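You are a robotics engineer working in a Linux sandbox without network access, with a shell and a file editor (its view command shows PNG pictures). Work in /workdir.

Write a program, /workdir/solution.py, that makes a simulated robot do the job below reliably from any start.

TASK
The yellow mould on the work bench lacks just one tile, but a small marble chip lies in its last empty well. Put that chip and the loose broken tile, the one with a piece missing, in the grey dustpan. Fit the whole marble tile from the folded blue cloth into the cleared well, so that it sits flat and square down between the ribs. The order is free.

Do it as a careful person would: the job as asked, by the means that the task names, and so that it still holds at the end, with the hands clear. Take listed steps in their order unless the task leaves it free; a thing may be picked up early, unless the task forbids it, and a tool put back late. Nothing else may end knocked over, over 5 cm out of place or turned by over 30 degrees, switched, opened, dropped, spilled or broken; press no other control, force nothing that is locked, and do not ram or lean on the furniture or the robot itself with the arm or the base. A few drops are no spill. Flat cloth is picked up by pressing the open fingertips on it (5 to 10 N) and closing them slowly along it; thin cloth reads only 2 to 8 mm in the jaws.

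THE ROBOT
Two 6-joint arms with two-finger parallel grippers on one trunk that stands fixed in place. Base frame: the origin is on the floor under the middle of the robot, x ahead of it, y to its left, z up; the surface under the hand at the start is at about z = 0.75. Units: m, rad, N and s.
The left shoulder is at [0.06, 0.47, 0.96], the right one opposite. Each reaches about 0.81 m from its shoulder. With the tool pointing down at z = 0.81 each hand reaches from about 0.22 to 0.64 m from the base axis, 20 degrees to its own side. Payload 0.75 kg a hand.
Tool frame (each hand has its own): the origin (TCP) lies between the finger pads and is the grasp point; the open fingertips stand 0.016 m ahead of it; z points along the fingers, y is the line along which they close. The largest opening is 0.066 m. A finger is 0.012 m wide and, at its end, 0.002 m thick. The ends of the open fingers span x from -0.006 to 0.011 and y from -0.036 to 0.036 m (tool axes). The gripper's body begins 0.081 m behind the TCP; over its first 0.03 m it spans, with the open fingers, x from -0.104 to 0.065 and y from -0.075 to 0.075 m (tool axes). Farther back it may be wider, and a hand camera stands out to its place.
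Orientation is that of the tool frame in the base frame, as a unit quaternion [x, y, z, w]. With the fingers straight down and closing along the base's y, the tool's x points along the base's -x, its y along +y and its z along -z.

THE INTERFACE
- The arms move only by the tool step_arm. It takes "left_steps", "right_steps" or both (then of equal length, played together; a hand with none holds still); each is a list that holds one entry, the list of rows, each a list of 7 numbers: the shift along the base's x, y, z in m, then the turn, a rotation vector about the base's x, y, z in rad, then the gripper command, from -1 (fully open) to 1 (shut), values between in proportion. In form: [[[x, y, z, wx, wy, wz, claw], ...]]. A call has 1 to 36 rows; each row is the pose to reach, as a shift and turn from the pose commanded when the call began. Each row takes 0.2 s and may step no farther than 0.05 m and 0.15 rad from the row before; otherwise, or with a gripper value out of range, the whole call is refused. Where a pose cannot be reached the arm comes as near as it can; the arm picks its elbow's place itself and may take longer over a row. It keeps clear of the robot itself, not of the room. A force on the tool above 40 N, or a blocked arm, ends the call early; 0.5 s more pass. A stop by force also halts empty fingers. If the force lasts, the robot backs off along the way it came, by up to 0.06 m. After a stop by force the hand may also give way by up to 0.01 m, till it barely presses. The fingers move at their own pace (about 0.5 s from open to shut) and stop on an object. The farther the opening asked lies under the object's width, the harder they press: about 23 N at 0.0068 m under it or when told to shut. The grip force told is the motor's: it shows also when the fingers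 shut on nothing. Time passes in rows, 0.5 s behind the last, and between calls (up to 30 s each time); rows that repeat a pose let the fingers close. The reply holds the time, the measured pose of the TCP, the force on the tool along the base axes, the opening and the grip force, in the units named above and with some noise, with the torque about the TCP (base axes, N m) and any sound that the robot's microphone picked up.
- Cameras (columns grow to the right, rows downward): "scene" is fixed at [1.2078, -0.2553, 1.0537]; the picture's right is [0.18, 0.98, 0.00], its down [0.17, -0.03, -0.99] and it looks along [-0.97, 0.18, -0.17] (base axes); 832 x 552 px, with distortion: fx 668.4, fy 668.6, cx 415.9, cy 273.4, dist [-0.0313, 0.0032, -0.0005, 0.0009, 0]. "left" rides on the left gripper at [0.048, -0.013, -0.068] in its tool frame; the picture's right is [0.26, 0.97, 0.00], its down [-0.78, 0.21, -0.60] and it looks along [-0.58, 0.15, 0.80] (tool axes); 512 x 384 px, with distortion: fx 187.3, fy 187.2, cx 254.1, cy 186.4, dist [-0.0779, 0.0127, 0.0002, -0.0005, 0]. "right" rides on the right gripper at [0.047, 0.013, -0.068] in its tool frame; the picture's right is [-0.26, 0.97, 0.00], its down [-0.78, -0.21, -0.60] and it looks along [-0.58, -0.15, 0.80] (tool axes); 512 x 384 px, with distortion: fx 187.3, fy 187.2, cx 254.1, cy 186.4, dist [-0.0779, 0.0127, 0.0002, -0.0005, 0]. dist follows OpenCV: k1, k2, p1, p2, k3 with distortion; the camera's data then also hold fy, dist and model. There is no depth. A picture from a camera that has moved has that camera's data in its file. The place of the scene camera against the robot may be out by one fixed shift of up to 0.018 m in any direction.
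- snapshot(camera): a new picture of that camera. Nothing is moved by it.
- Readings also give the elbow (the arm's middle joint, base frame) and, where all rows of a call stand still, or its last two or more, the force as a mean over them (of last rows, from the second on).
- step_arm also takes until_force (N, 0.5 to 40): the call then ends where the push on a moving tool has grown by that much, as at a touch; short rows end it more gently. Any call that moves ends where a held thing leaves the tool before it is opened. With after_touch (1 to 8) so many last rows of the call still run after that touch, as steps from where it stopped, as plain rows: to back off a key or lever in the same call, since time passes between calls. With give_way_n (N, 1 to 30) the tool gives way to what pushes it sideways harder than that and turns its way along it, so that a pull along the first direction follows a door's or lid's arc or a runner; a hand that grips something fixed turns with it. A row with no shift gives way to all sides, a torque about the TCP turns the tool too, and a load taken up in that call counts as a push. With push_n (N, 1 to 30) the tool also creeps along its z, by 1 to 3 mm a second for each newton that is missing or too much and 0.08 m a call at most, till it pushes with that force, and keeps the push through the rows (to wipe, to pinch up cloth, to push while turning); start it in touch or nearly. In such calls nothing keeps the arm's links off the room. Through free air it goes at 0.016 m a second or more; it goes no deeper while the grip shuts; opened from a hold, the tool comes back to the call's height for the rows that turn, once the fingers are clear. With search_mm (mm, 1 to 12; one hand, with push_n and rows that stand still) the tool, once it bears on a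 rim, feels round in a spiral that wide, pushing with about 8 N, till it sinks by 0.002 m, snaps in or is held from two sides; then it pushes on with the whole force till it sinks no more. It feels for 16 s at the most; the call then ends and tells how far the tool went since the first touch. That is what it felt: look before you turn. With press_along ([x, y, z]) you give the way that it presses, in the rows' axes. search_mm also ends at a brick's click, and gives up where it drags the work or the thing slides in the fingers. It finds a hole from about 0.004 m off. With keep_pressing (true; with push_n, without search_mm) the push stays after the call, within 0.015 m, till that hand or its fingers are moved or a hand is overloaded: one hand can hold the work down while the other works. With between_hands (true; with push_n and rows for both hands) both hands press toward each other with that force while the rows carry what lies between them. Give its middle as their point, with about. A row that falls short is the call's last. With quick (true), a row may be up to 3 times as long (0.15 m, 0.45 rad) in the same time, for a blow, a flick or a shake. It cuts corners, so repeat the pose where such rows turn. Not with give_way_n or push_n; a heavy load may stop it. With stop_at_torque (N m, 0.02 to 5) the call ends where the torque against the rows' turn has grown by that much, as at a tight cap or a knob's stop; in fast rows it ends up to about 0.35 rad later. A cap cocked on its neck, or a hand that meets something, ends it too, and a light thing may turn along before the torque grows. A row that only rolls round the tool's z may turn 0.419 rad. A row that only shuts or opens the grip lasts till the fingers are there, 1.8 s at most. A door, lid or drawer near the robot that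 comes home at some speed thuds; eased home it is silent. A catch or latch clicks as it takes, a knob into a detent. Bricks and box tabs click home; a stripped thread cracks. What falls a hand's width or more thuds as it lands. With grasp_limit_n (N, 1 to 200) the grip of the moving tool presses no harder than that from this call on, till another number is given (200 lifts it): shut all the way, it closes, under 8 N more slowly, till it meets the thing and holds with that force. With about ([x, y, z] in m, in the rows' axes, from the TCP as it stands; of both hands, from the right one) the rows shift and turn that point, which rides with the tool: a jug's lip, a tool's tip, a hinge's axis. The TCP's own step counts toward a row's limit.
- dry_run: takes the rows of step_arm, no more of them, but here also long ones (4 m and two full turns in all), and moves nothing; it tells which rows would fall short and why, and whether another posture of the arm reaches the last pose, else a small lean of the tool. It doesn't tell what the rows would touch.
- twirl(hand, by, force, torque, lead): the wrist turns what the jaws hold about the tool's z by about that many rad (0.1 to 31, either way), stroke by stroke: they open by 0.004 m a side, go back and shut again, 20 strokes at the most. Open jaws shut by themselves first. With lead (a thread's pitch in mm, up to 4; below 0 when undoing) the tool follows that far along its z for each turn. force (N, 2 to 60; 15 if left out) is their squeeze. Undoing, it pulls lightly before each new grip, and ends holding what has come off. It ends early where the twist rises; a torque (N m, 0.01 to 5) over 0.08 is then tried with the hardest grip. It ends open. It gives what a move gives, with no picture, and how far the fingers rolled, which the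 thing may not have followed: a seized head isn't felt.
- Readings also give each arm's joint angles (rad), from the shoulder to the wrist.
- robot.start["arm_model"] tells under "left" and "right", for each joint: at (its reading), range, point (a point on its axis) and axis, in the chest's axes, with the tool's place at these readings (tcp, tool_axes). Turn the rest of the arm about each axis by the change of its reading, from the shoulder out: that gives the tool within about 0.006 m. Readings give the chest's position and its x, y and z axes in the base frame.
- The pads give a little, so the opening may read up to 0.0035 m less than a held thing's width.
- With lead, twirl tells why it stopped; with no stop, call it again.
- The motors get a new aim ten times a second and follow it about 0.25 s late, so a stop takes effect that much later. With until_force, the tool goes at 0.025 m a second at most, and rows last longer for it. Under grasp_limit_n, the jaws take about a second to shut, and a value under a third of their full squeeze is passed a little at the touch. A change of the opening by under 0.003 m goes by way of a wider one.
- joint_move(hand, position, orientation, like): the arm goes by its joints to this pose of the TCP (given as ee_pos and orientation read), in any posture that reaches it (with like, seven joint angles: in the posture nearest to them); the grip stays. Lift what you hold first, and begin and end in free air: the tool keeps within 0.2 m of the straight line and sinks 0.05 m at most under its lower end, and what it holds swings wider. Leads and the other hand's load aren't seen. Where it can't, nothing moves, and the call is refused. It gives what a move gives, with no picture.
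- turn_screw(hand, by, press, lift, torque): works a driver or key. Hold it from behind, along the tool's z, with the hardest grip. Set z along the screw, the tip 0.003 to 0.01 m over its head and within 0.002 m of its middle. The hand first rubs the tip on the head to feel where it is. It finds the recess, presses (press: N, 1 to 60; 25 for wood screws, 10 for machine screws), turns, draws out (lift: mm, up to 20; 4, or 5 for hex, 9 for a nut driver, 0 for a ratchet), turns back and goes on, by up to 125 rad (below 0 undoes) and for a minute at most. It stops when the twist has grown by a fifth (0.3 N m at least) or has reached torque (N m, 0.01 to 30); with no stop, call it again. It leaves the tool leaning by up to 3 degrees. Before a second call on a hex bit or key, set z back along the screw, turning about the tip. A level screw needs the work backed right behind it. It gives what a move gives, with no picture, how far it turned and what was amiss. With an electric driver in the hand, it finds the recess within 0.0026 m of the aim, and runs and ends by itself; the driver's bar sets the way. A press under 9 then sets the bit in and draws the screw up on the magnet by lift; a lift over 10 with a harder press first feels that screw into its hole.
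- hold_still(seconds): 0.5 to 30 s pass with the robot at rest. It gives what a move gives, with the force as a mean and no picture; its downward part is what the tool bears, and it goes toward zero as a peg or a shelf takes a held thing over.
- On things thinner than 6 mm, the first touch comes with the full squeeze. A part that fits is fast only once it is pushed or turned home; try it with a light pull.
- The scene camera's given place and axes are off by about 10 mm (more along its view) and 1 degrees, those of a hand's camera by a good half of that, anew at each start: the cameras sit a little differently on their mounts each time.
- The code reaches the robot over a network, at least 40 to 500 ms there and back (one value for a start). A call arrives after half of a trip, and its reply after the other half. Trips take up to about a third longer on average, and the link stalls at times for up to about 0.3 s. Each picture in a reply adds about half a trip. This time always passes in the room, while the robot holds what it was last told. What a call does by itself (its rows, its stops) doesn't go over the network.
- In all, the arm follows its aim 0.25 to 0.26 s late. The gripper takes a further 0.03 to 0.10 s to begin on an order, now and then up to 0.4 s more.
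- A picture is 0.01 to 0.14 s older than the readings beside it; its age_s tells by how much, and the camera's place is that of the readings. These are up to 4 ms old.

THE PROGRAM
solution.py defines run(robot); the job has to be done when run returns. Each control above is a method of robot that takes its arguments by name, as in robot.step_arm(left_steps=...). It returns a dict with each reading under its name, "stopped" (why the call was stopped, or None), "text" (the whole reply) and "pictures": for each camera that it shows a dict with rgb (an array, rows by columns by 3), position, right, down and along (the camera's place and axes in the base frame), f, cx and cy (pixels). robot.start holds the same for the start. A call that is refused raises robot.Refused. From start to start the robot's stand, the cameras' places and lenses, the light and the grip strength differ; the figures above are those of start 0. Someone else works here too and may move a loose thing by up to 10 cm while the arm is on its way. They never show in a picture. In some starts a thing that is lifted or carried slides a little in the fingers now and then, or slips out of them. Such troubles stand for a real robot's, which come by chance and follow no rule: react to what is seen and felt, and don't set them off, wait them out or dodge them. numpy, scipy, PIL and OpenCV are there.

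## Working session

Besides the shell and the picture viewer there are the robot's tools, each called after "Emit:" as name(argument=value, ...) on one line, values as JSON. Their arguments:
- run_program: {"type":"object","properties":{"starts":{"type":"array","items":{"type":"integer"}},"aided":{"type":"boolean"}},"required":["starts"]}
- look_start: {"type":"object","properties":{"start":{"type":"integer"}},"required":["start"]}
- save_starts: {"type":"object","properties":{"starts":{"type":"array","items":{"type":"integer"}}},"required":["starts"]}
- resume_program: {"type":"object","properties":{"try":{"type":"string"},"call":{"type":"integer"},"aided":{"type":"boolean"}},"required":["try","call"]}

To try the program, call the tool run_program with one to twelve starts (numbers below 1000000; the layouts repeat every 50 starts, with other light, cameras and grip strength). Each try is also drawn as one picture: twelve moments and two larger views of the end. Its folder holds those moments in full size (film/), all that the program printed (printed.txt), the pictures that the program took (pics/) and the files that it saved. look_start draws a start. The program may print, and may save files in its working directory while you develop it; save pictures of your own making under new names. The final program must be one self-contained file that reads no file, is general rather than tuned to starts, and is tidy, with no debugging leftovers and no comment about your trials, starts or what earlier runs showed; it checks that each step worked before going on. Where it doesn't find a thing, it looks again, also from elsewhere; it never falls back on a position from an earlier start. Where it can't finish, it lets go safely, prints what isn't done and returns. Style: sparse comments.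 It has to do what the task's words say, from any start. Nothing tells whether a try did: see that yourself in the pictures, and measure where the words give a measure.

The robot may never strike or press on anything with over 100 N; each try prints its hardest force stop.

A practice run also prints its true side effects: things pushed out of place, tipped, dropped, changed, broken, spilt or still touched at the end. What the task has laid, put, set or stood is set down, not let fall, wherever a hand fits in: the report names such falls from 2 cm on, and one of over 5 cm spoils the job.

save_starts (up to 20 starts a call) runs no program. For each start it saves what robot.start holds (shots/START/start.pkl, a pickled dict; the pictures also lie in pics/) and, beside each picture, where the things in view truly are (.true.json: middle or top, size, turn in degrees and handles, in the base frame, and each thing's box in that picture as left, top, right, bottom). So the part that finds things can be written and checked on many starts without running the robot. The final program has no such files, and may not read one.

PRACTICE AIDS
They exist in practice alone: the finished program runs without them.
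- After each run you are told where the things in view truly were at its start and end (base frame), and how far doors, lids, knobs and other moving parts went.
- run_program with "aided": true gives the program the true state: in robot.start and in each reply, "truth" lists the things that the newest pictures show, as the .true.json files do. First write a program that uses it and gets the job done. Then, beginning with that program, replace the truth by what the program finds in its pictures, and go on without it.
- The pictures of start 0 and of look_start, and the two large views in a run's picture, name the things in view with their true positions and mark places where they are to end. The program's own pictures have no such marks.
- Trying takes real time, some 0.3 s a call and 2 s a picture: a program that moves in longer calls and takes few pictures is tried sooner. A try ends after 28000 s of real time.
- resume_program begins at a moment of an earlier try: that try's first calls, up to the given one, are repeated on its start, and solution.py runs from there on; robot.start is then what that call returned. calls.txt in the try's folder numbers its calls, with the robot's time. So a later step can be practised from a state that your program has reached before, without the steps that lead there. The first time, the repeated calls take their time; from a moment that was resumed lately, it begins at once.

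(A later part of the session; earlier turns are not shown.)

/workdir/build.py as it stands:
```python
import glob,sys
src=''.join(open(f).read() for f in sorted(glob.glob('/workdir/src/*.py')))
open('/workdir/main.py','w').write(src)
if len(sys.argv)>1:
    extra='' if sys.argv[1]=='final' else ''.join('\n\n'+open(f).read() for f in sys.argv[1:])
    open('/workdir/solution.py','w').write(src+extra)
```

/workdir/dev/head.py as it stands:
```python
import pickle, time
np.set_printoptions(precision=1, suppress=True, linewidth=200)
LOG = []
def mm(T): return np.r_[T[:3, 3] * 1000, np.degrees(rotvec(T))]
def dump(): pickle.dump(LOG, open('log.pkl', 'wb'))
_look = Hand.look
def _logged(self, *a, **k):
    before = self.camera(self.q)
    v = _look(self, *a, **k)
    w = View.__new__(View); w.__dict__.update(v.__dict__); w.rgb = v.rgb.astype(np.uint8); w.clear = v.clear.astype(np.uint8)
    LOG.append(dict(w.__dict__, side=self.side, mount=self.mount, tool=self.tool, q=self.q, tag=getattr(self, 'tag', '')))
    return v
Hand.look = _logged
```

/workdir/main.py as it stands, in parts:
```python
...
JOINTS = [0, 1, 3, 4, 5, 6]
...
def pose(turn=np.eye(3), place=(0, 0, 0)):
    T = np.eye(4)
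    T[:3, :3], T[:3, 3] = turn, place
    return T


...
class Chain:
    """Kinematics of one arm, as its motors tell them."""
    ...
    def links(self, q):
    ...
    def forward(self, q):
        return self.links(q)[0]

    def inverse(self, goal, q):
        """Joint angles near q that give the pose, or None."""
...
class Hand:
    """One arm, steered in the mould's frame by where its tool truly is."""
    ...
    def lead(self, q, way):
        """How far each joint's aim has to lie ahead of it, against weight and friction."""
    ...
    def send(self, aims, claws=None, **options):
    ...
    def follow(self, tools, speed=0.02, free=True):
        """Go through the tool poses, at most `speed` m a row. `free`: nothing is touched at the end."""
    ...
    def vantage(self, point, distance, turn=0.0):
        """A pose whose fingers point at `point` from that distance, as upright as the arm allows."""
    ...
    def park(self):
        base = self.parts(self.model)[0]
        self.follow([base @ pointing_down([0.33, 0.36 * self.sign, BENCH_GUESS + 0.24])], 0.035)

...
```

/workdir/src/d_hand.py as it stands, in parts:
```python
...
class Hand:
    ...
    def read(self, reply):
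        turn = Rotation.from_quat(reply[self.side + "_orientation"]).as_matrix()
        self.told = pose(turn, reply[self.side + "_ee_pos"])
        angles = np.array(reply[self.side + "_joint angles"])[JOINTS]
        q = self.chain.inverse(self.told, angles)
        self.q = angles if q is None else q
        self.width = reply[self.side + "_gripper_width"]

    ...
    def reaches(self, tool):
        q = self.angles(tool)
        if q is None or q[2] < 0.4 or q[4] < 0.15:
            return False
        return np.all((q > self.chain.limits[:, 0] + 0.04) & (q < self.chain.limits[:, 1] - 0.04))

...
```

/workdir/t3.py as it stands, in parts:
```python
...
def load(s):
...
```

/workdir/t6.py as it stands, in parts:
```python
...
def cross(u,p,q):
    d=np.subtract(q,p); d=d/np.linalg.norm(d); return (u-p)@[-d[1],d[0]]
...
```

Emit:
run_program(starts=[0,4])

```text
start 0: the program ran to its end; ended at 94 s after 67 calls; force stops 0; side effects: none; picture: runs/006_start0/film.png
truly, at the start (base frame, m): broken tile middle [0.395, 0.125, 0.753], turned -90.0 degrees; dustpan top [0.52, 0.23, 0.755], turned 0.0 degrees; marble chip middle [0.427, -0.082, 0.755], turned -90.0 degrees; marble tile middle [0.45, -0.46, 0.773], turned -90.0 degrees; first row third well top [0.427, -0.082, 0.753], turned 90.0 degrees; marble tile middle [0.427, -0.184, 0.756], turned -90.0 degrees; marble tile middle [0.478, -0.184, 0.756], turned -90.0 degrees; marble tile middle [0.427, -0.133, 0.756], turned -90.0 degrees; marble tile middle [0.478, -0.133, 0.756], turned 180.0 degrees; marble tile middle [0.53, -0.184, 0.756], turned 180.0 degrees; marble tile middle [0.529, -0.133, 0.756], turned -90.0 degrees; marble tile middle [0.478, -0.082, 0.756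], turned -90.0 degrees; marble tile middle [0.58, -0.184, 0.756], turned 180.0 degrees; marble tile middle [0.427, -0.031, 0.756], turned -90.0 degrees; marble tile middle [0.529, -0.082, 0.756], turned -90.0 degrees; marble tile middle [0.581, -0.133, 0.756], turned 90.0 degrees
truly, at the end (base frame, m): broken tile middle [0.395, 0.125, 0.753], turned -90.0 degrees; dustpan top [0.52, 0.23, 0.755], turned 0.0 degrees; marble chip middle [0.427, -0.082, 0.755], turned -90.0 degrees; marble tile middle [0.45, -0.46, 0.773], turned -90.0 degrees; first row third well top [0.427, -0.082, 0.753], turned 90.0 degrees; folded cleaning cloth middle [0.45, -0.49, 0.76], turned -90.0 degrees; marble tile middle [0.427, -0.184, 0.756], turned -90.0 degrees; dustpan middle [0.482, 0.23, 0.782], turned 0.0 degrees; marble tile middle [0.478, -0.184, 0.756], turned -90.0 degrees; marble tile middle [0.427, -0.133, 0.756], turned -90.0 degrees; marble tile middle [0.53, -0.184, 0.756], turned 180.0 degrees; marble tile middle [0.478, -0.133, 0.756], turned 180.0 degrees; kitchen scale tare button middle [0.634, -0.355, 0.769], slid to -0.0 (shut 0.0, open 0.002); marble tile middle [0.529, -0.133, 0.756], turned -90.0 degrees; marble tile middle [0.58, -0.184, 0.756], turned 180.0 degrees; marble tile middle [0.427, 0.071, 0.756], turned 180.0 degrees
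truly, parts that move: kitchen scale tare button slides from 0 (shut) to 2 (open) mm: -0 at the start, -0 to -0 on the way, -0 at the end
left model [-557.2   57.  -758.1] [-0.5  0.1 -0.3 -1.   0.3] [ 2.  -1.4 -1.6  0.2  0.  -0.6] 6
 res [np.float64(2.5), np.float64(0.9), np.float64(1.8), np.float64(0.8), np.float64(0.5), np.float64(0.5)]
 well [-127.5  -25.5    0. ]
   None [('bro', -165, 186, 1300)]
   None [('chi', -128, -25, 35)]
   None [('bro', -164, 187, 1183)]
   None [('bro', -164, 186, 1364)]
   None [('chi', -128, -25, 55), ('bro', -165, 186, 1479)]
   None [('chi', -128, -25, 40)]
  d 0.05 read [1.  0.6 0. ] [-0.1  0.1  0.3] seen [ 0.5 -0.2 -0. ] [0.1 0.  0.2] True
  d 0.05 read [-1.4 -0.8  0.2] [-0.1 -0.4 -0.4] seen [-1.5 -1.3  0.3] [-0.  -0.4 -0.3] True
  d 0.05 read [-1.  -0.2 -1. ] [-0.1 -0.2  0.2] seen [-1.  -0.4 -1.1] [ 0.  -0.1  0.2] True
  d 0.02 read [ 1.8 -0.1  0.6] [ 0.2  0.6 -0.2] seen [ 2.  -0.5  0.6] [ 0.2  0.6 -0.3] True
  d 0.02 read [0.9 0.5 0.4] [-0.   0.1 -0.1] seen [1.1 0.5 0.3] [-0.   0.1 -0.1] True
  d 0.02 read [-0.   0.6  0.1] [-0.1 -0.  -0.1] seen [-0.1  0.3  0.2] [ 0.1 -0.  -0.1] True
  d 0.008 read [-1.4 -0.1 -0.4] [-0.  -0.4  0.1] seen [-1.3 -0.6 -0.4] [ 0.  -0.3  0.1] True
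  d 0.008 read [ 3.9 -0.4  3.6] [0.  0.5 0.4] seen [ 4.  -0.9  3.6] [0.1 0.5 0.3] True
  d 0.008 read [-1.8  0.1 -2.4] [0.1 0.  0.1] seen [-1.7  0.3 -2.3] [ 0.1 -0.   0.1] True
right model [-566.2   58.2 -759.3] [ 1.1  0.3 -0.7 -3.5  0.1] [-3.3 -2.5  0.6  0.3 -0.1 -0.2] 6
 res [np.float64(1.0), np.float64(1.1), np.float64(1.3), np.float64(0.9), np.float64(0.3), np.float64(0.3)]
 well [-127.5  -25.5    0. ]
   None [('til', -95, -419, 2738)]
   None [('til', -103, -424, 2859), ('chi', -128, -24, 39)]
   None []
   None []
   None [('chi', -128, -24, 52)]
   None [('chi', -128, -25, 44)]
  d 0.05 read [0.4 0.4 0.9] [-0. -0. -0.] seen [0.9 0.1 0.9] [-0.1 -0.  -0. ] True
  d 0.05 read [-0.3 -0.3  0.4] [-0.   0.2  0. ] seen [-0.3 -0.4  0.4] [ 0.1  0.  -0. ] True
  d 0.05 read [-0.6 -0.3 -0.6] [ 0. -0.  0.] seen [-0.9 -0.3 -0.5] [ 0.  -0.2 -0. ] True
  d 0.02 read [ 1.5  0.3 -0.2] [0.1 0.3 0.1] seen [ 1.7  0.1 -0.1] [0.  0.4 0. ] True
  d 0.02 read [-1.3  0.3 -0. ] [-0.  -0.3  0. ] seen [-1.2  0.3  0.2] [-0.  -0.4  0.1] True
  d 0.02 read [-1.2  0.6 -0.1] [ 0.1 -0.3 -0.1] seen [-1.   0.2  0.3] [ 0.  -0.3 -0.1] True
  d 0.008 read [ 0.3  0.7 -0.9] [0.  0.1 0.2] seen [ 0.4  0.6 -0.8] [-0.   0.   0.2] True
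  d 0.008 read [ 0.1 -0.1 -0.3] [-0.   0.   0.2] seen [ 0.2 -0.3 -0.6] [-0.  -0.   0.2] True
  d 0.008 read [ 0.  -0.3 -0.1] [-0.1 -0.  -0.1] seen [-0.1 -0.2 -0.3] [-0.  -0.  -0.1] True

start 4: the program ran to its end; ended at 86 s after 67 calls; force stops 0; side effects: none; picture: runs/006_start4/film.png
truly, at the start (base frame, m): broken tile middle [0.345, 0.125, 0.753], turned -90.0 degrees; dustpan top [0.47, 0.23, 0.755], turned 0.0 degrees; marble chip middle [0.377, -0.082, 0.755], turned -90.0 degrees; marble tile middle [0.4, -0.46, 0.773], turned -90.0 degrees; first row third well top [0.377, -0.082, 0.753], turned 90.0 degrees; marble tile middle [0.377, 0.071, 0.756], turned 180.0 degrees; marble tile middle [0.377, 0.02, 0.756], turned 90.0 degrees; marble tile middle [0.428, 0.071, 0.756], turned 90.0 degrees; marble tile middle [0.429, 0.02, 0.756], turned 90.0 degrees; marble tile middle [0.377, -0.031, 0.756], turned -90.0 degrees; marble tile middle [0.377, -0.184, 0.756], turned -90.0 degrees; marble tile middle [0.377, -0.133, 0.756], turned -90.0 degrees; marble tile middle [0.428, -0.184, 0.756], turned -90.0 degrees; marble tile middle [0.428, -0.031, 0.756], turned 180.0 degrees; marble tile middle [0.428, -0.133, 0.756], turned 180.0 degrees; marble tile middle [0.48, 0.071, 0.756], turned 0.0 degrees
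truly, at the end (base frame, m): broken tile middle [0.345, 0.125, 0.753], turned -90.0 degrees; dustpan top [0.47, 0.23, 0.755], turned 0.0 degrees; marble chip middle [0.377, -0.082, 0.755], turned -90.0 degrees; marble tile middle [0.4, -0.46, 0.773], turned -90.0 degrees; first row third well top [0.377, -0.082, 0.753], turned 90.0 degrees; folded cleaning cloth middle [0.4, -0.49, 0.76], turned -90.0 degrees; dustpan middle [0.432, 0.23, 0.782], turned 0.0 degrees; marble tile middle [0.377, -0.184, 0.756], turned -90.0 degrees; marble tile middle [0.428, -0.184, 0.756], turned -90.0 degrees; marble tile middle [0.48, -0.184, 0.756], turned 180.0 degrees; kitchen scale tare button middle [0.584, -0.355, 0.769], slid to -0.0 (shut 0.0, open 0.002); marble tile middle [0.377, -0.133, 0.756], turned -90.0 degrees; marble tile middle [0.428, -0.133, 0.756], turned 180.0 degrees; marble tile middle [0.53, -0.184, 0.756], turned 180.0 degrees; marble tile middle [0.479, -0.133, 0.756], turned -90.0 degrees; marble tile middle [0.377, 0.071, 0.756], turned 180.0 degrees
truly, parts that move: kitchen scale tare button slides from 0 (shut) to 2 (open) mm: -0 at the start, -0 to -0 on the way, -0 at the end
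 [np.float64(1.4), np.float64(1.1), np.float64(0.8), np.float64(0.6), np.float64(1.0), np.float64(0.4)]
 well [-127.5  -25.5    0. ]
   None [('chi', -127, -25, 38), ('bro', -164, 186, 1364)]
   [-35.  287.5   1. ] [('chi', -128, -25, 46)]
   [-34.6 285.8   1. ] []
   [-40.8 288.7  -1. ] [('bro', -164, 186, 1396)]
   None [('chi', -128, -25, 62), ('bro', -165, 186, 1520)]
   None [('chi', -128, -25, 48)]
  d 0.05 read [ 0.2 -0.2 -0.1] [-0.1 -0.3  0.3] seen [-0.2 -0.9 -0.7] [-0.1 -0.2  0.3] True
  d 0.05 read [-1.8  0.6 -0.5] [-0.1 -0.3  0. ] seen [-2.2  0.5 -0.6] [-0.1 -0.3  0. ] True
  d 0.05 read [ 0.8  1.9 -0.7] [ 0.   0.6 -0.4] seen [ 0.9  1.6 -0.7] [ 0.   0.6 -0.3] True
  d 0.02 read [ 2.6 -0.3  1.2] [-0.1  0.1  0.1] seen [ 2.4 -1.   1. ] [-0.   0.2  0.1] True
  d 0.02 read [-0.1  0.2  0.4] [ 0.1 -0.2  0.1] seen [-0.1  0.2  0.5] [ 0.  -0.2  0.1] True
  d 0.02 read [-1.7  0.4  0.6] [ 0.1 -0.1 -0.1] seen [-1.9  0.3  0.4] [ 0.  -0.1 -0.2] True
  d 0.008 read [-1.8 -0.1 -1.2] [-0.1 -0.1  0. ] seen [-1.7 -0.6 -0.9] [-0.1 -0.1  0. ] True
  d 0.008 read [ 0.5 -0.4  1.5] [-0.2  0.2  0.1] seen [ 0.7 -0.5  1.4] [-0.1  0.2  0. ] True
  d 0.008 read [ 0.6 -0.2  1.1] [-0.2  0.1  0.1] seen [ 0.5 -0.4  0.9] [-0.2  0.1  0. ] True
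right model [-492.5   55.7 -758.7] [-0.8  0.1 -0.2  3.   1.7] [ 4.7  6.2 -1.4 -0.1  0.2  0.3] 6
 res [np.float64(0.4), np.float64(0.9), np.float64(0.9), np.float64(0.6), np.float64(0.2), np.float64(0.4)]
 well [-127.5  -25.5    0. ]
   None [('til', -98, -418, 2679), ('bro', -164, 185, 1462)]
   None [('til', -103, -422, 2774), ('chi', -128, -25, 39)]
   None []
   None []
   None [('chi', -128, -25, 51)]
   None [('chi', -128, -25, 46)]
  d 0.05 read [-0.1  1.  -0.9] [ 0.1  0.1 -0. ] seen [ 0.4  1.  -0.7] [ 0.1  0.2 -0. ] True
  d 0.05 read [0.7 0.5 0.8] [-0.1  0.3 -0.2] seen [0.9 0.6 0.8] [-0.   0.4 -0.2] True
  d 0.05 read [ 0.5  0.  -0.3] [-0.1 -0.   0.1] seen [ 0.7 -0.2 -0.3] [ 0.  -0.1  0.1] True
  d 0.02 read [-0.  -0.5 -1.2] [ 0.  -0.2  0.1] seen [ 0.3 -0.7 -1.2] [ 0.  -0.2  0.2] True
  d 0.02 read [-0.1 -0.1 -0. ] [-0.1  0.  -0.1] seen [ 0.1 -0.3  0.2] [-0.1  0.  -0.2] True
  d 0.02 read [-0.3 -0.3  0.5] [-0.1 -0.  -0.1] seen [-0.2 -0.3  0.1] [-0.1 -0.  -0.2] True
  d 0.008 read [-0.5  0.3 -0.1] [ 0.   0.  -0.1] seen [-0.4  0.1  0.1] [ 0.2  0.  -0.1] True
  d 0.008 read [-0.   0.4  0.4] [ 0.1  0.1 -0. ] seen [-0.   0.5  0.5] [ 0.   0.1 -0.1] True
  d 0.008 read [0.6 0.6 0.5] [ 0.   0.1 -0. ] seen [0.6 0.6 0.6] [ 0.1  0.1 -0.1] True
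```

```bash
cd /workdir && cat > dev/e2.py <<'E'
def run(robot):
    hands = [Hand(robot, s) for s in ('left', 'right')]
    hands[1].park(); rng = np.random.default_rng(0)
    well = np.array([t['top'] for t in robot.start['truth'] if 'well' in t['name']][0]) + [0, 0, .06]
    try:
      for h in hands:
        h.follow([h.vantage(well, 0.1)], .035)
        h.follow([h.vantage(well, 0.0)], .02)
        q0 = h.q.copy(); way = np.ones(6)
        for k in range(130):
            j = [0, 1, 2, 3, 4, 5][k % 6]
            if k % 13 == 12:
                d = rng.choice([-1, 1], 6) * rng.uniform(.005, .015, 6); d = np.where(np.abs(h.q - q0) > .015, np.sign(q0 - h.q) * np.abs(d), d)
            else:
                d = np.zeros(6)
                for j in rng.choice(6, rng.integers(1, 4), replace=False):
                    d[j] = (np.sign(q0[j] - h.q[j]) if abs(h.q[j] - q0[j]) > .015 else rng.choice([-1, 1])) * rng.uniform(.001, .008)
            new = np.where(d != 0, np.sign(d), way)
            before, a0 = h.q.copy(), h.aim.copy()
            aim = np.where(d != 0, h.q + d + h.lead(h.q, new), h.aim)
            n = [1, 3][k % 2]
            pre = np.where(d != 0, h.q + h.lead(h.q, new), h.aim)
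            h.send([pre] + [pre + (aim - pre) * (i + 1) / n for i in range(n)] + [aim])
            LOG.append(dict(side=h.side, before=before, a0=a0, aim=aim, d=d, q=h.q.copy(), way=way, new=new, n=n, lead=h.lead(h.q, 0 * new)))
            way = new
        h.follow([h.vantage(well, 0.1)]); h.park()
    finally:
        dump()
E
python3 build.py dev/head.py dev/e2.py && python3 -c "import solution"
```

```text
(no output)
```

Emit:
run_program(starts=[0,3], aided=true)

```text
start 0: the program crashed; ended at 14 s after 8 calls; force stops 1, the hardest at 40 N; side effects: none; picture: runs/007_start0/film.png
truly, at the start (base frame, m): broken tile middle [0.395, 0.125, 0.753], turned -90.0 degrees; dustpan top [0.52, 0.23, 0.755], turned 0.0 degrees; marble chip middle [0.427, -0.082, 0.755], turned -90.0 degrees; marble tile middle [0.45, -0.46, 0.773], turned -90.0 degrees; first row third well top [0.427, -0.082, 0.753], turned 90.0 degrees; marble tile middle [0.427, -0.184, 0.756], turned -90.0 degrees; marble tile middle [0.478, -0.184, 0.756], turned -90.0 degrees; marble tile middle [0.427, -0.133, 0.756], turned -90.0 degrees; marble tile middle [0.478, -0.133, 0.756], turned 180.0 degrees; marble tile middle [0.53, -0.184, 0.756], turned 180.0 degrees; marble tile middle [0.529, -0.133, 0.756], turned -90.0 degrees; marble tile middle [0.478, -0.082, 0.756], turned -90.0 degrees; marble tile middle [0.58, -0.184, 0.756], turned 180.0 degrees; marble tile middle [0.427, -0.031, 0.756], turned -90.0 degrees; marble tile middle [0.529, -0.082, 0.756], turned -90.0 degrees; marble tile middle [0.581, -0.133, 0.756], turned 90.0 degrees
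truly, at the end (base frame, m): broken tile middle [0.395, 0.125, 0.753], turned -90.0 degrees; dustpan top [0.52, 0.23, 0.755], turned 0.0 degrees; marble chip middle [0.427, -0.082, 0.755], turned -90.0 degrees; marble tile middle [0.45, -0.46, 0.773], turned -90.0 degrees; first row third well top [0.427, -0.082, 0.753], turned 90.0 degrees; marble tile middle [0.427, -0.031, 0.756], turned -90.0 degrees; marble tile middle [0.427, -0.133, 0.756], turned -90.0 degrees; marble tile middle [0.478, -0.082, 0.756], turned -90.0 degrees; marble tile middle [0.478, -0.031, 0.756], turned 180.0 degrees; marble tile middle [0.478, -0.133, 0.756], turned 180.0 degrees; marble tile middle [0.427, 0.02, 0.756], turned 90.0 degrees; marble tile middle [0.427, -0.184, 0.756], turned -90.0 degrees; marble tile middle [0.529, -0.082, 0.756], turned -90.0 degrees; marble tile middle [0.479, 0.02, 0.756], turned 90.0 degrees; marble tile middle [0.478, -0.184, 0.756], turned -90.0 degrees; marble tile middle [0.529, -0.133, 0.756], turned -90.0 degrees
truly, parts that move: kitchen scale tare button slides from 0 (shut) to 2 (open) mm: -0 at the start, -0 to -0 on the way, -0 at the end
Traceback (most recent call last):
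  File "solution.py", line 732, in run
    h.send([pre] + [pre + (aim - pre) * (i + 1) / n for i in range(n)] + [aim])
    ~~~~~~^^^^^^^^^^^^^^^^^^^^^^^^^^^^^^^^^^^^^^^^^^^^^^^^^^^^^^^^^^^^^^^^^^^^^
  File "solution.py", line 427, in send
    raise Trouble(f"the {self.side} arm stopped: {reply['stopped']}")
<run_path>.Trouble: the left arm stopped: stopped in row 3 (left hand): the force on the tool passed its limit at 40 N (the readings are from after the stop); the commanded pose is now the measured one

start 3: the program crashed; ended at 37 s after 24 calls; force stops 1, the hardest at 40 N; side effects: none; picture: runs/007_start3/film.png
truly, at the start (base frame, m): broken tile middle [0.395, 0.175, 0.753], turned -90.0 degrees; dustpan top [0.52, 0.28, 0.755], turned 0.0 degrees; marble chip middle [0.427, -0.032, 0.755], turned -90.0 degrees; marble tile middle [0.45, -0.41, 0.773], turned -90.0 degrees; first row third well top [0.427, -0.032, 0.753], turned 90.0 degrees; marble tile middle [0.427, 0.121, 0.756], turned 180.0 degrees; marble tile middle [0.427, 0.07, 0.756], turned 90.0 degrees; marble tile middle [0.427, -0.134, 0.756], turned -90.0 degrees; marble tile middle [0.428, 0.019, 0.756], turned -90.0 degrees; marble tile middle [0.478, -0.134, 0.756], turned -90.0 degrees; marble tile middle [0.427, -0.083, 0.756], turned -90.0 degrees; marble tile middle [0.478, 0.121, 0.756], turned 90.0 degrees; marble tile middle [0.479, 0.07, 0.756], turned 90.0 degrees; marble tile middle [0.479, -0.083, 0.756], turned 180.0 degrees; marble tile middle [0.478, 0.019, 0.756], turned 180.0 degrees; marble tile middle [0.53, -0.134, 0.756], turned 180.0 degrees
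truly, at the end (base frame, m): broken tile middle [0.395, 0.175, 0.753], turned -90.0 degrees; dustpan top [0.52, 0.28, 0.755], turned 0.0 degrees; marble chip middle [0.427, -0.032, 0.755], turned -90.0 degrees; marble tile middle [0.45, -0.41, 0.773], turned -90.0 degrees; first row third well top [0.427, -0.032, 0.753], turned 90.0 degrees; marble tile middle [0.427, -0.083, 0.756], turned -90.0 degrees; marble tile middle [0.478, -0.032, 0.756], turned -90.0 degrees; marble tile middle [0.428, 0.019, 0.756], turned -90.0 degrees; marble tile middle [0.479, -0.083, 0.756], turned 180.0 degrees; marble tile middle [0.478, 0.019, 0.756], turned 180.0 degrees; marble tile middle [0.427, -0.134, 0.756], turned -90.0 degrees; marble tile middle [0.529, -0.032, 0.756], turned -90.0 degrees; marble tile middle [0.427, 0.07, 0.756], turned 90.0 degrees; marble tile middle [0.478, -0.134, 0.756], turned -90.0 degrees; marble tile middle [0.529, -0.083, 0.756], turned -90.0 degrees; marble tile middle [0.53, 0.019, 0.756], turned 0.0 degrees
Traceback (most recent call last):
  File "solution.py", line 732, in run
    h.send([pre] + [pre + (aim - pre) * (i + 1) / n for i in range(n)] + [aim])
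    ~~~~~~^^^^^^^^^^^^^^^^^^^^^^^^^^^^^^^^^^^^^^^^^^^^^^^^^^^^^^^^^^^^^^^^^^^^^
  File "solution.py", line 427, in send
    raise Trouble(f"the {self.side} arm stopped: {reply['stopped']}")
<run_path>.Trouble: the left arm stopped: stopped in row 3 (left hand): the force on the tool passed its limit at 40 N (the readings are from after the stop); the commanded pose is now the measured one
```

```bash
cd /workdir && cat runs/007_start0/calls.txt | cut -c1-260; python3 - <<'E'
import pickle,numpy as np
np.set_printoptions(precision=1,suppress=True,linewidth=200)
for s in (0,3):
    L=pickle.load(open(f'runs/007_start{s}/log.pkl','rb'))
    for e in L: print(np.round(e['q'],2).tolist(),'d',e['d']*1e3,'miss',(e['q']-e['before']-e['d'])*1e3)
E
```

```text
1 0.8 s joint_move
2 1.8 s joint_move
3 3.9 s step_arm
4 8.2 s step_arm
5 10.7 s step_arm
6 12.2 s step_arm
7 13.5 s step_arm
8 14.4 s joint_move
[0.94, 1.04, 0.63, 0.0, 1.29, -0.0] d [ 0.  -7.4  6.1  0.  -6.7  0. ] miss [-0.8  4.2 -3.1  1.  -0.3 -1. ]
[0.94, 1.04, 0.63, 0.01, 1.29, 0.0] d [0.  0.  0.  6.7 0.  7. ] miss [ 0.1 -1.2 -2.3 -1.8  0.9 -0.6]
[0.94, 1.04, 0.64, -0.0, 1.28, 0.01] d [ 0.   0.   0.  -6.1  0.   0. ] miss [-0.8 -5.8 10.9 -3.6 -9.6  7.3]
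[0.94, 1.04, 0.64, 0.0, 1.28, 0.01] d [-1.9  0.   0.   0.   1.2 -4. ] miss [ 0.8 -0.5 -0.3  0.2 -0.4  2.8]
[0.94, 1.03, 0.64, 0.0, 1.29, 0.01] d [0.  0.  0.  0.  5.3 0. ] miss [ 0.2 -5.7  1.9  0.   2.9  0.2]
[0.93, 1.03, 0.66, -0.01, 1.28, 0.01] d [ 0.   0.   7.9 -5.6  0.   0. ] miss [-1.2  0.1  3.9 -3.3 -2.9 -1.3]
[0.93, 1.03, 0.65, -0.01, 1.29, 0.01] d [ 0.   0.   0.  -6.1  4.4  3.2] miss [-0.6  1.6 -4.9  3.9 -0.2  1.1]
[0.94, 1.03, 0.65, -0.01, 1.3, 0.02] d [3.7 0.  0.  5.2 0.  3.3] miss [ 0.9 -1.6  2.7 -1.2  7.7  0.6]
[0.94, 1.04, 0.65, -0.0, 1.3, 0.01] d [ 0.   1.6  0.   0.   0.  -5.4] miss [0.4 5.6 0.7 6.7 0.1 2.7]
[0.94, 1.04, 0.64, -0.01, 1.29, 0.01] d [ 0.   0.  -6.5  0.   0.   0. ] miss [ 1.2  6.5 -7.4 -7.4 -2.4 -1.8]
[0.94, 1.05, 0.64, -0.01, 1.28, 0.0] d [ 0.   4.2  0.   0.  -3.4 -6.6] miss [-0.9 -3.9  1.9  2.3 -8.8 -0.1]
[0.93, 1.05, 0.64, -0.0, 1.28, 0.01] d [-5.1  0.   0.   5.7  0.   1.6] miss [ 0.6  8.7 -2.4 -0.8  2.7  0.1]
[0.93, 1.07, 0.61, 0.01, 1.31, -0.0] d [ -6.1  11.3 -14.3   9.4  14.5 -10. ] miss [ -0.3   6.3 -13.8  -0.1  12.1   2.8]
[0.94, 1.08, 0.62, 0.01, 1.3, -0.01] d [8.  0.  7.6 0.  0.  0. ] miss [  0.4   4.3   3.1  -1.1 -12.4  -5. ]
[0.94, 1.07, 0.63, 0.01, 1.3, -0.0] d [0.  0.  4.5 0.  0.  0. ] miss [ 0.6 -1.4  3.1  0.7  4.6  3.2]
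[0.94, 1.07, 0.6, 0.01, 1.31, 0.0] d [ 0.  -6.  -6.1  0.   0.   1.8] miss [  0.2   4.2 -19.8   2.1   6.2   4.4]
```

View /workdir/runs/007_start0/film.png

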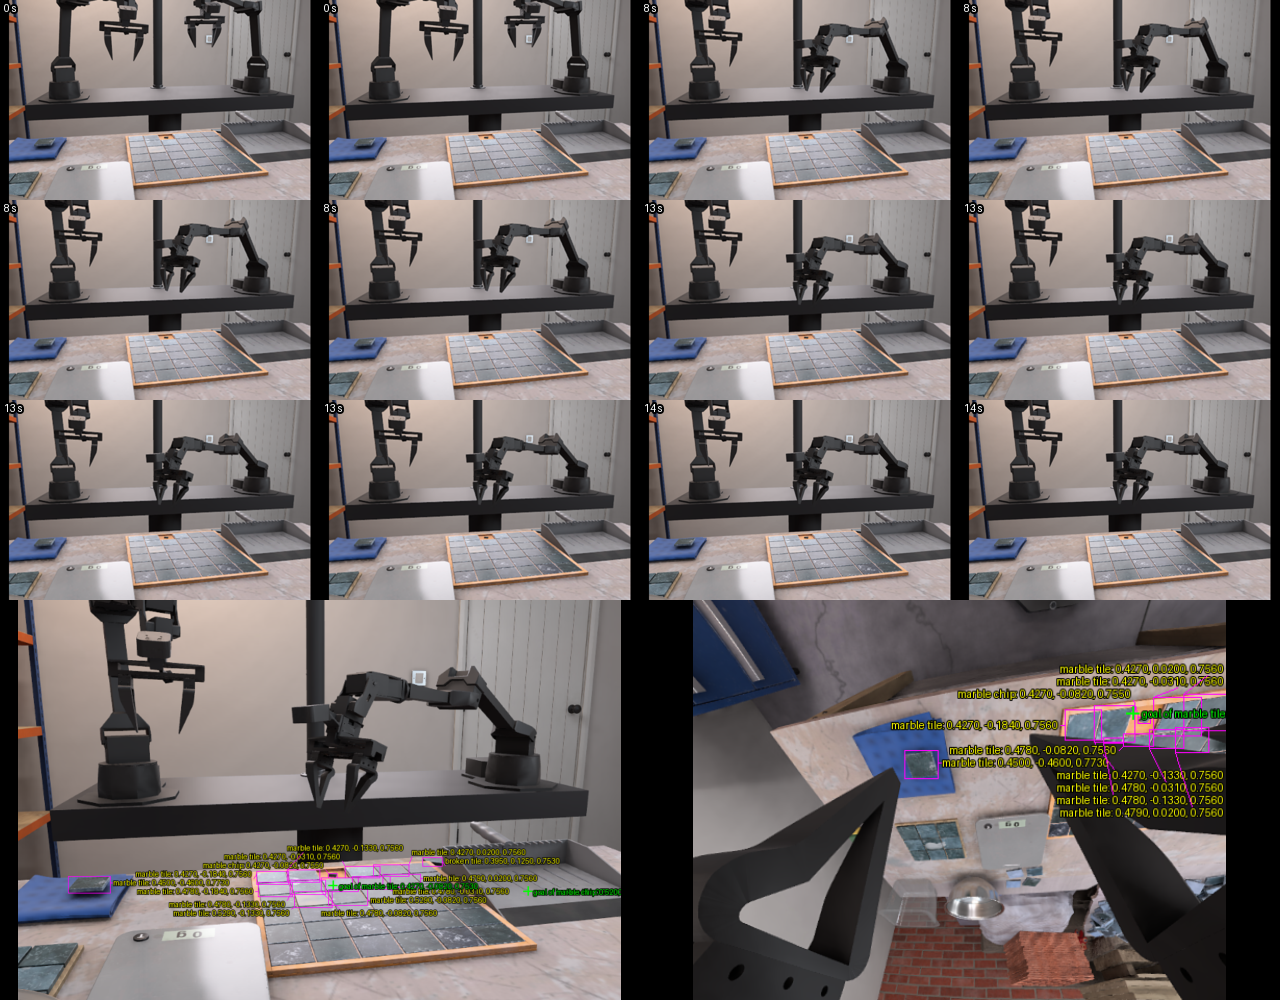

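```bash
cd /workdir && cat > t13.py <<'E'
import pickle
from main import *
np.set_printoptions(precision=1,suppress=True,linewidth=200)
for s in (0,1):
    D=pickle.load(open(f'runs/005_start{s}/log.pkl','rb'))
    for side in ('left','right'):
        ch=Chain(D['start'],side); rows=[]
        for e in D['log']:
            if e['side']!=side: continue
            o=e['o']; T=pose(Rotation.from_quat(o[side+'_orientation']).as_matrix(),o[side+'_ee_pos']); a=np.array(o[side+'_joint angles'])[JOINTS]
            q=ch.inverse(T,a); T,ax,pt=ch.links(q); J=np.vstack([np.cross(ax,T[:3,3]-pt).T,ax.T])
            w=np.r_[o[side+'_force'],o[side+'_torque']]
            rows.append(np.r_[q,(q-a)*1e3,norm(w[:3]),J.T@w,(e['qc']-q)*1e3])
        R=np.array(rows); print(s,side,'q-a mean',R[:,6:12].mean(0),'sd',R[:,6:12].std(0))
        print('  tau rms',np.round(np.sqrt((R[:,13:19]**2).mean(0)),2).tolist(),'tau max',np.round(np.abs(R[:,13:19]).max(0),2).tolist())
        o=np.argsort(R[:,2]); print('  q2',np.round(R[o[:40:3],2],2).tolist()); print('  F ',R[o[:40:3],12])
print(D['log'][3]['o']['right_orientation'],D['log'][3]['o']['right_ee_pos'],D['log'][3]['o']['right_joint angles'])
print(ch.limits.round(2).tolist()); print(ch.points.round(4).tolist(), ch.zero)
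for q2 in (.3,.4,.5,.6,.7,.8,.9,1.0,1.2):
    T,ax,pt=ch.links(np.array([0,1.0,q2,0,1.3,0])); a=pt[2]-pt[1]; b=pt[4]-pt[2]
    print(q2,'bend',round(np.degrees(np.arccos(a@b/norm(a)/norm(b)))),'wrist dist',round(norm(pt[4]-pt[1]),3))
E
python3 t13.py
```

```text
0 left q-a mean [-0.1 -0.6  0.3  0.1  0.3 -0.2] sd [0.8 0.8 1.1 1.2 1.2 1.5]
  tau rms [0.41, 1.69, 4.65, 0.25, 2.79, 0.06] tau max [0.93, 4.64, 6.75, 0.84, 4.62, 0.13]
  q2 [1.07, 1.11, 1.19, 1.36, 1.41, 1.43, 1.46, 1.51, 1.53, 1.56, 1.75, 1.89, 1.94, 1.99]
  F  [ 9.5  8.8 12.6 19.7 18.1 18.  18.3 15.3 16.9 15.2 15.7 17.2 16.8  7.1]
0 right q-a mean [ 0.   0.2 -0.6 -0.   0.3 -0.1] sd [0.8 0.9 1.4 1.  1.4 1.4]
  tau rms [0.46, 2.13, 4.64, 0.22, 2.92, 0.06] tau max [1.24, 4.15, 7.36, 0.64, 5.5, 0.14]
  q2 [0.79, 0.95, 1.02, 1.14, 1.18, 1.22, 1.25, 1.26, 1.27, 1.3, 1.33, 1.39, 1.52, 1.53]
  F  [ 7.7  6.9 25.9 12.9 23.5 21.6 23.6 22.4 24.7 15.8  6.7 17.8 20.9  9.9]
1 left q-a mean [-0.1 -0.8  0.8 -0.   0.2  0.2] sd [0.7 0.8 1.2 1.1 1.6 1.4]
  tau rms [0.35, 1.54, 4.41, 0.23, 2.76, 0.06] tau max [1.06, 4.27, 6.39, 0.64, 4.74, 0.13]
  q2 [1.07, 1.11, 1.19, 1.37, 1.4, 1.43, 1.47, 1.51, 1.54, 1.56, 1.75, 1.89, 1.93, 1.99]
  F  [ 8.6 12.2 19.8 19.7 18.8 21.1 17.6 18.9 16.9 15.7 16.3 17.3 16.2  6.8]
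1 right q-a mean [ 0.5  0.  -0.5 -0.1  0.2  0.2] sd [0.7 0.9 1.3 1.  1.4 1.3]
  tau rms [0.41, 1.88, 4.02, 0.21, 2.57, 0.05] tau max [0.84, 4.0, 6.35, 0.59, 4.81, 0.15]
  q2 [0.78, 0.93, 1.02, 1.13, 1.19, 1.23, 1.25, 1.26, 1.28, 1.29, 1.33, 1.41, 1.52, 1.53]
  F  [16.   6.7 21.2 12.  19.5 19.4 22.2  7.8 10.3  5.9  7.9 16.4 19.4  7.1]
[-0.304, 0.951, 0.018, 0.054] [0.3028, -0.3208, 0.9242] [0.545, -0.201, 0.0, 2.269, 0.012, 0.958, -0.082]
[[-3.05, 3.05], [-1.82, 1.22], [0.03, 3.11], [-3.05, 3.05], [-1.83, 2.2], [-3.05, 3.05]]
[[0.06, -0.4701, 0.9119], [0.06, -0.4701, 0.9599], [0.166, -0.3273, 1.2087], [0.2851, -0.1671, 1.2218], [0.3445, -0.087, 1.2283], [0.3436, -0.0881, 1.1236]] [0.9 0.4 1.1 0.  1.6 0.9]
0.3 bend 6 wrist dist 0.605
0.4 bend 12 wrist dist 0.603
0.5 bend 17 wrist dist 0.599
0.6 bend 23 wrist dist 0.594
0.7 bend 29 wrist dist 0.587
0.8 bend 35 wrist dist 0.578
0.9 bend 40 wrist dist 0.569
1.0 bend 46 wrist dist 0.558
1.2 bend 58 wrist dist 0.531
```

```bash
cd /workdir && python3 - <<'E'
import json,numpy as np
for s in range(6):
    T=json.load(open(f'shots/{s}/pics/000_scene.true.json'))['things']
    w=np.array([t['top'] for t in T if 'well' in t['name']][0])[:2]
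    f=lambda p,sg:'%.3f/%4.0f'%(np.hypot(p[0]-.06,p[1]-.47*sg),np.degrees(np.arctan2(p[1]-.47*sg,p[0]-.06)))
    print(s,w,'L well',f(w,1),'R well',f(w,-1),'R tile',f(w+[.0225,-.378],-1),'L broken',f(w+[-.0375,.21],1),'L pan',f(w+[.0925,.312],1))
E
sed -i 's/q\[2\] < 0.4 or/q[2] < 0.8 or/' src/d_hand.py
python3 - <<'E'
p='/workdir/dev/e2.py'; s=open(p).read()
s=s.replace("""            h.send([pre] + [pre + (aim - pre) * (i + 1) / n for i in range(n)] + [aim])
""","""            try: h.send([pre] + [pre + (aim - pre) * (i + 1) / n for i in range(n)] + [aim])
            except Trouble as e:
                print(e); h.follow([h.vantage(well, 0.0)], .02); continue
""").replace("dict(side=h.side,","dict(side=h.side, reply={k: v for k, v in h.reply.items() if k != 'truth'},")
s='''_read = Hand.read
def _r(self, reply):
    self.reply = reply; _read(self, reply)
Hand.read = _r
'''+s
open(p,'w').write(s)
E
python3 build.py dev/head.py dev/e2.py && python3 -c "import solution"
```

```text
0 [ 0.427 -0.082] L well 0.663/ -56 R well 0.534/  47 R tile 0.390/   1 L broken 0.475/ -46 L pan 0.518/ -28
1 [0.328 0.018] L well 0.525/ -59 R well 0.557/  61 R tile 0.311/  21 L broken 0.334/ -46 L pan 0.387/ -21
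2 [ 0.327 -0.032] L well 0.569/ -62 R well 0.513/  59 R tile 0.296/  12 L broken 0.371/ -52 L pan 0.407/ -28
3 [ 0.427 -0.032] L well 0.622/ -54 R well 0.571/  50 R tile 0.394/   9 L broken 0.440/ -42 L pan 0.497/ -22
4 [ 0.377 -0.082] L well 0.637/ -60 R well 0.501/  51 R tile 0.340/   2 L broken 0.442/ -51 L pan 0.475/ -30
5 [ 0.377 -0.032] L well 0.594/ -58 R well 0.541/  54 R tile 0.345/  10 L broken 0.404/ -46 L pan 0.451/ -25
```

Emit:
run_program(starts=[0,3], aided=true)

```text
start 0: the program ran to its end; ended at 415 s after 271 calls; force stops 0; side effects: none; picture: runs/008_start0/film.png
truly, at the start (base frame, m): broken tile middle [0.395, 0.125, 0.753], turned -90.0 degrees; dustpan top [0.52, 0.23, 0.755], turned 0.0 degrees; marble chip middle [0.427, -0.082, 0.755], turned -90.0 degrees; marble tile middle [0.45, -0.46, 0.773], turned -90.0 degrees; first row third well top [0.427, -0.082, 0.753], turned 90.0 degrees; marble tile middle [0.427, -0.184, 0.756], turned -90.0 degrees; marble tile middle [0.478, -0.184, 0.756], turned -90.0 degrees; marble tile middle [0.427, -0.133, 0.756], turned -90.0 degrees; marble tile middle [0.478, -0.133, 0.756], turned 180.0 degrees; marble tile middle [0.53, -0.184, 0.756], turned 180.0 degrees; marble tile middle [0.529, -0.133, 0.756], turned -90.0 degrees; marble tile middle [0.478, -0.082, 0.756], turned -90.0 degrees; marble tile middle [0.58, -0.184, 0.756], turned 180.0 degrees; marble tile middle [0.427, -0.031, 0.756], turned -90.0 degrees; marble tile middle [0.529, -0.082, 0.756], turned -90.0 degrees; marble tile middle [0.581, -0.133, 0.756], turned 90.0 degrees
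truly, at the end (base frame, m): broken tile middle [0.395, 0.125, 0.753], turned -90.0 degrees; dustpan top [0.52, 0.23, 0.755], turned 0.0 degrees; marble chip middle [0.427, -0.082, 0.755], turned -90.0 degrees; marble tile middle [0.45, -0.46, 0.773], turned -90.0 degrees; first row third well top [0.427, -0.082, 0.753], turned 90.0 degrees; folded cleaning cloth middle [0.45, -0.49, 0.76], turned -90.0 degrees; marble tile middle [0.427, -0.184, 0.756], turned -90.0 degrees; marble tile middle [0.478, -0.184, 0.756], turned -90.0 degrees; dustpan middle [0.482, 0.23, 0.782], turned 0.0 degrees; marble tile middle [0.427, -0.133, 0.756], turned -90.0 degrees; marble tile middle [0.53, -0.184, 0.756], turned 180.0 degrees; marble tile middle [0.478, -0.133, 0.756], turned 180.0 degrees; kitchen scale tare button middle [0.634, -0.355, 0.769], slid to -0.0 (shut 0.0, open 0.002); marble tile middle [0.529, -0.133, 0.756], turned -90.0 degrees; marble tile middle [0.58, -0.184, 0.756], turned 180.0 degrees; marble tile middle [0.427, 0.071, 0.756], turned 180.0 degrees
truly, parts that move: kitchen scale tare button slides from 0 (shut) to 2 (open) mm: -0 at the start, -0 to -0 on the way, -0 at the end

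start 3: the program ran to its end; ended at 404 s after 271 calls; force stops 0; side effects: none; picture: runs/008_start3/film.png
truly, at the start (base frame, m): broken tile middle [0.395, 0.175, 0.753], turned -90.0 degrees; dustpan top [0.52, 0.28, 0.755], turned 0.0 degrees; marble chip middle [0.427, -0.032, 0.755], turned -90.0 degrees; marble tile middle [0.45, -0.41, 0.773], turned -90.0 degrees; first row third well top [0.427, -0.032, 0.753], turned 90.0 degrees; marble tile middle [0.427, 0.121, 0.756], turned 180.0 degrees; marble tile middle [0.427, 0.07, 0.756], turned 90.0 degrees; marble tile middle [0.427, -0.134, 0.756], turned -90.0 degrees; marble tile middle [0.428, 0.019, 0.756], turned -90.0 degrees; marble tile middle [0.478, -0.134, 0.756], turned -90.0 degrees; marble tile middle [0.427, -0.083, 0.756], turned -90.0 degrees; marble tile middle [0.478, 0.121, 0.756], turned 90.0 degrees; marble tile middle [0.479, 0.07, 0.756], turned 90.0 degrees; marble tile middle [0.479, -0.083, 0.756], turned 180.0 degrees; marble tile middle [0.478, 0.019, 0.756], turned 180.0 degrees; marble tile middle [0.53, -0.134, 0.756], turned 180.0 degrees
truly, at the end (base frame, m): broken tile middle [0.395, 0.175, 0.753], turned -90.0 degrees; dustpan top [0.52, 0.28, 0.755], turned 0.0 degrees; marble chip middle [0.427, -0.032, 0.755], turned -90.0 degrees; marble tile middle [0.45, -0.41, 0.773], turned -90.0 degrees; first row third well top [0.427, -0.032, 0.753], turned 90.0 degrees; folded cleaning cloth middle [0.45, -0.44, 0.76], turned -90.0 degrees; dustpan middle [0.482, 0.28, 0.782], turned 0.0 degrees; marble tile middle [0.427, -0.134, 0.756], turned -90.0 degrees; marble tile middle [0.427, 0.121, 0.756], turned 180.0 degrees; marble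 tile middle [0.478, -0.134, 0.756], turned -90.0 degrees; marble tile middle [0.478, 0.121, 0.756], turned 90.0 degrees; marble tile middle [0.427, -0.083, 0.756], turned -90.0 degrees; kitchen scale tare button middle [0.634, -0.305, 0.769], slid to -0.0 (shut 0.0, open 0.002); marble tile middle [0.53, -0.134, 0.756], turned 180.0 degrees; marble tile middle [0.427, 0.07, 0.756], turned 90.0 degrees; marble tile middle [0.479, -0.083, 0.756], turned 180.0 degrees
truly, parts that move: kitchen scale tare button slides from 0 (shut) to 2 (open) mm: -0 at the start, -0 to -0 on the way, -0 at the end
```

```bash
cd /workdir && cat > t14.py <<'E'
import pickle
from main import *
np.set_printoptions(precision=1,suppress=True,linewidth=200)
for s in (0,3):
    L=pickle.load(open(f'runs/008_start{s}/log.pkl','rb')); st=pickle.load(open(f'shots/{s}/start.pkl','rb'))
    for side in ('left','right'):
        E=[e for e in L if e['side']==side]; ch=Chain(st,side)
        g=lambda k:np.array([e[k] for e in E])
        F=np.array([norm(e['reply'][side+'_force']) for e in E])
        print(s,side,'q',g('q').mean(0).round(2).tolist(),'F max',F.max(),'mean',F.mean().round())
        miss=(g('q')-g('before')-g('d'))*1e3; d=g('d'); rev=g('way')!=g('new'); lag=(g('aim')-g('lead')-g('q'))*1e3
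        for j in range(6):
            m=d[:,j]!=0
            a=miss[m,j]*np.sign(d[m,j])
            print('  j',j,'idle sd %.1f'%miss[~m,j].std(),'lag+ %.1f±%.1f lag- %.1f±%.1f'%(lag[d[:,j]>0,j].mean(),lag[d[:,j]>0,j].std(),lag[d[:,j]<0,j].mean(),lag[d[:,j]<0,j].std()),
              'over same %.1f±%.1f rev %.1f±%.1f'%(a[~rev[m,j]].mean(),a[~rev[m,j]].std(),a[rev[m,j]].mean(),a[rev[m,j]].std()),'small %.1f±%.1f'%(a[abs(d[m,j])<.003].mean(),a[abs(d[m,j])<.003].std()))
        err=np.array([ch.forward(e['q'])[:3,3]-ch.forward(e['before']+e['d'])[:3,3] for e in E])*1e3
        for name,m in (('no shoulder, no elbow',(d[:,1]==0)&(d[:,2]==0)),('elbow',(d[:,1]==0)&(d[:,2]!=0)),('shoulder',d[:,1]!=0)):
            print('   tip err',name,m.sum(),np.sqrt((err[m]**2).mean(0)).round(2).tolist())
E
python3 t14.py
```

```text
0 left q [0.97, 0.97, 0.83, 0.0, 0.9, 0.01] F max 37.55396117588663 mean 18.0
  j 0 idle sd 0.8 lag+ 2.5±0.9 lag- -2.1±0.9 over same 0.3±0.9 rev 0.0±0.9 small 0.3±1.0
  j 1 idle sd 2.3 lag+ 24.3±2.3 lag- -21.8±2.8 over same -1.0±2.6 rev -0.1±3.3 small -0.6±2.4
  j 2 idle sd 3.9 lag+ -1.7±4.9 lag- -9.0±4.0 over same -0.2±4.7 rev 0.1±6.3 small 0.9±4.1
  j 3 idle sd 3.2 lag+ 3.3±3.2 lag- -3.3±3.3 over same 0.2±3.1 rev 0.0±3.3 small 0.2±2.5
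  j 4 idle sd 5.1 lag+ 9.5±3.8 lag- 2.0±3.8 over same 1.7±4.2 rev 2.1±4.7 small 3.7±3.6
  j 5 idle sd 4.2 lag+ 3.5±3.5 lag- -3.2±3.8 over same -1.6±3.6 rev -0.1±3.7 small -1.0±4.3
   tip err no shoulder, no elbow 46 [0.69, 0.74, 0.95]
   tip err elbow 28 [0.86, 0.81, 1.89]
   tip err shoulder 56 [0.75, 0.87, 1.85]
0 right q [0.83, 0.79, 1.13, -0.0, 1.23, -0.0] F max 27.97087771236362 mean 14.0
  j 0 idle sd 0.9 lag+ 0.8±0.8 lag- -5.1±1.1 over same -2.0±1.4 rev -1.0±2.1 small -0.9±1.5
  j 1 idle sd 2.3 lag+ 21.7±2.7 lag- -24.3±2.1 over same -1.0±2.2 rev -1.3±2.7 small -0.5±2.4
  j 2 idle sd 3.4 lag+ 3.2±3.3 lag- -7.6±3.4 over same -1.6±3.6 rev -0.2±2.7 small 0.7±2.4
  j 3 idle sd 2.6 lag+ 1.6±1.7 lag- -3.5±2.1 over same -2.0±2.0 rev -1.5±2.4 small -0.5±1.3
  j 4 idle sd 4.1 lag+ 0.6±3.8 lag- -5.8±2.8 over same -2.3±3.0 rev -1.8±3.6 small 2.3±1.6
  j 5 idle sd 3.0 lag+ 5.2±2.6 lag- -2.6±2.4 over same -1.1±2.7 rev 0.4±2.3 small -0.1±1.9
   tip err no shoulder, no elbow 51 [0.8, 0.85, 1.06]
   tip err elbow 31 [0.94, 0.98, 1.37]
   tip err shoulder 48 [1.05, 0.95, 1.57]
3 left q [0.93, 0.94, 0.85, 0.01, 1.1, 0.0] F max 35.30566526777254 mean 18.0
  j 0 idle sd 0.8 lag+ 3.0±1.0 lag- -2.1±1.1 over same -0.0±0.9 rev 0.1±1.2 small -0.2±0.8
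  j 1 idle sd 2.8 lag+ 23.3±2.5 lag- -24.6±2.8 over same -0.5±2.8 rev -0.5±2.6 small 0.4±2.1
  j 2 idle sd 4.0 lag+ 4.2±5.4 lag- -1.5±5.5 over same 2.8±5.6 rev 2.7±6.0 small 3.9±4.6
  j 3 idle sd 2.5 lag+ 3.0±2.5 lag- -2.6±2.8 over same -0.7±2.4 rev 0.9±2.6 small 0.1±2.8
  j 4 idle sd 5.7 lag+ 3.3±4.2 lag- -2.9±4.9 over same 0.4±6.3 rev 1.8±3.4 small 1.2±4.8
  j 5 idle sd 2.6 lag+ 3.7±2.5 lag- -1.8±2.9 over same -0.0±2.7 rev 0.2±3.0 small -0.3±2.9
   tip err no shoulder, no elbow 57 [0.69, 0.69, 1.08]
   tip err elbow 28 [0.82, 1.13, 2.13]
   tip err shoulder 45 [0.81, 0.88, 1.34]
3 right q [0.87, 0.87, 0.99, -0.01, 1.21, -0.0] F max 30.06892083198198 mean 14.0
  j 0 idle sd 0.9 lag+ 3.4±1.3 lag- -1.0±1.2 over same 0.5±1.2 rev 0.7±1.7 small 0.7±2.1
  j 1 idle sd 2.3 lag+ 20.3±2.3 lag- -21.5±3.2 over same 2.4±2.6 rev 0.8±2.7 small 2.1±1.9
  j 2 idle sd 4.0 lag+ 7.1±4.9 lag- -2.7±4.4 over same 2.3±5.3 rev 4.4±3.9 small 4.2±2.9
  j 3 idle sd 2.7 lag+ 2.6±2.5 lag- -1.5±2.9 over same -0.8±2.7 rev 0.7±2.9 small -0.1±2.5
  j 4 idle sd 4.4 lag+ 4.1±3.8 lag- -1.7±4.5 over same 0.9±3.9 rev 2.0±4.3 small 2.7±2.9
  j 5 idle sd 2.6 lag+ 3.4±3.3 lag- -2.7±2.7 over same 0.4±3.6 rev 1.2±2.6 small 1.0±2.6
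   tip err no shoulder, no elbow 52 [0.8, 0.94, 1.27]
   tip err elbow 33 [1.1, 1.19, 1.93]
   tip err shoulder 45 [0.75, 0.95, 1.81]
```

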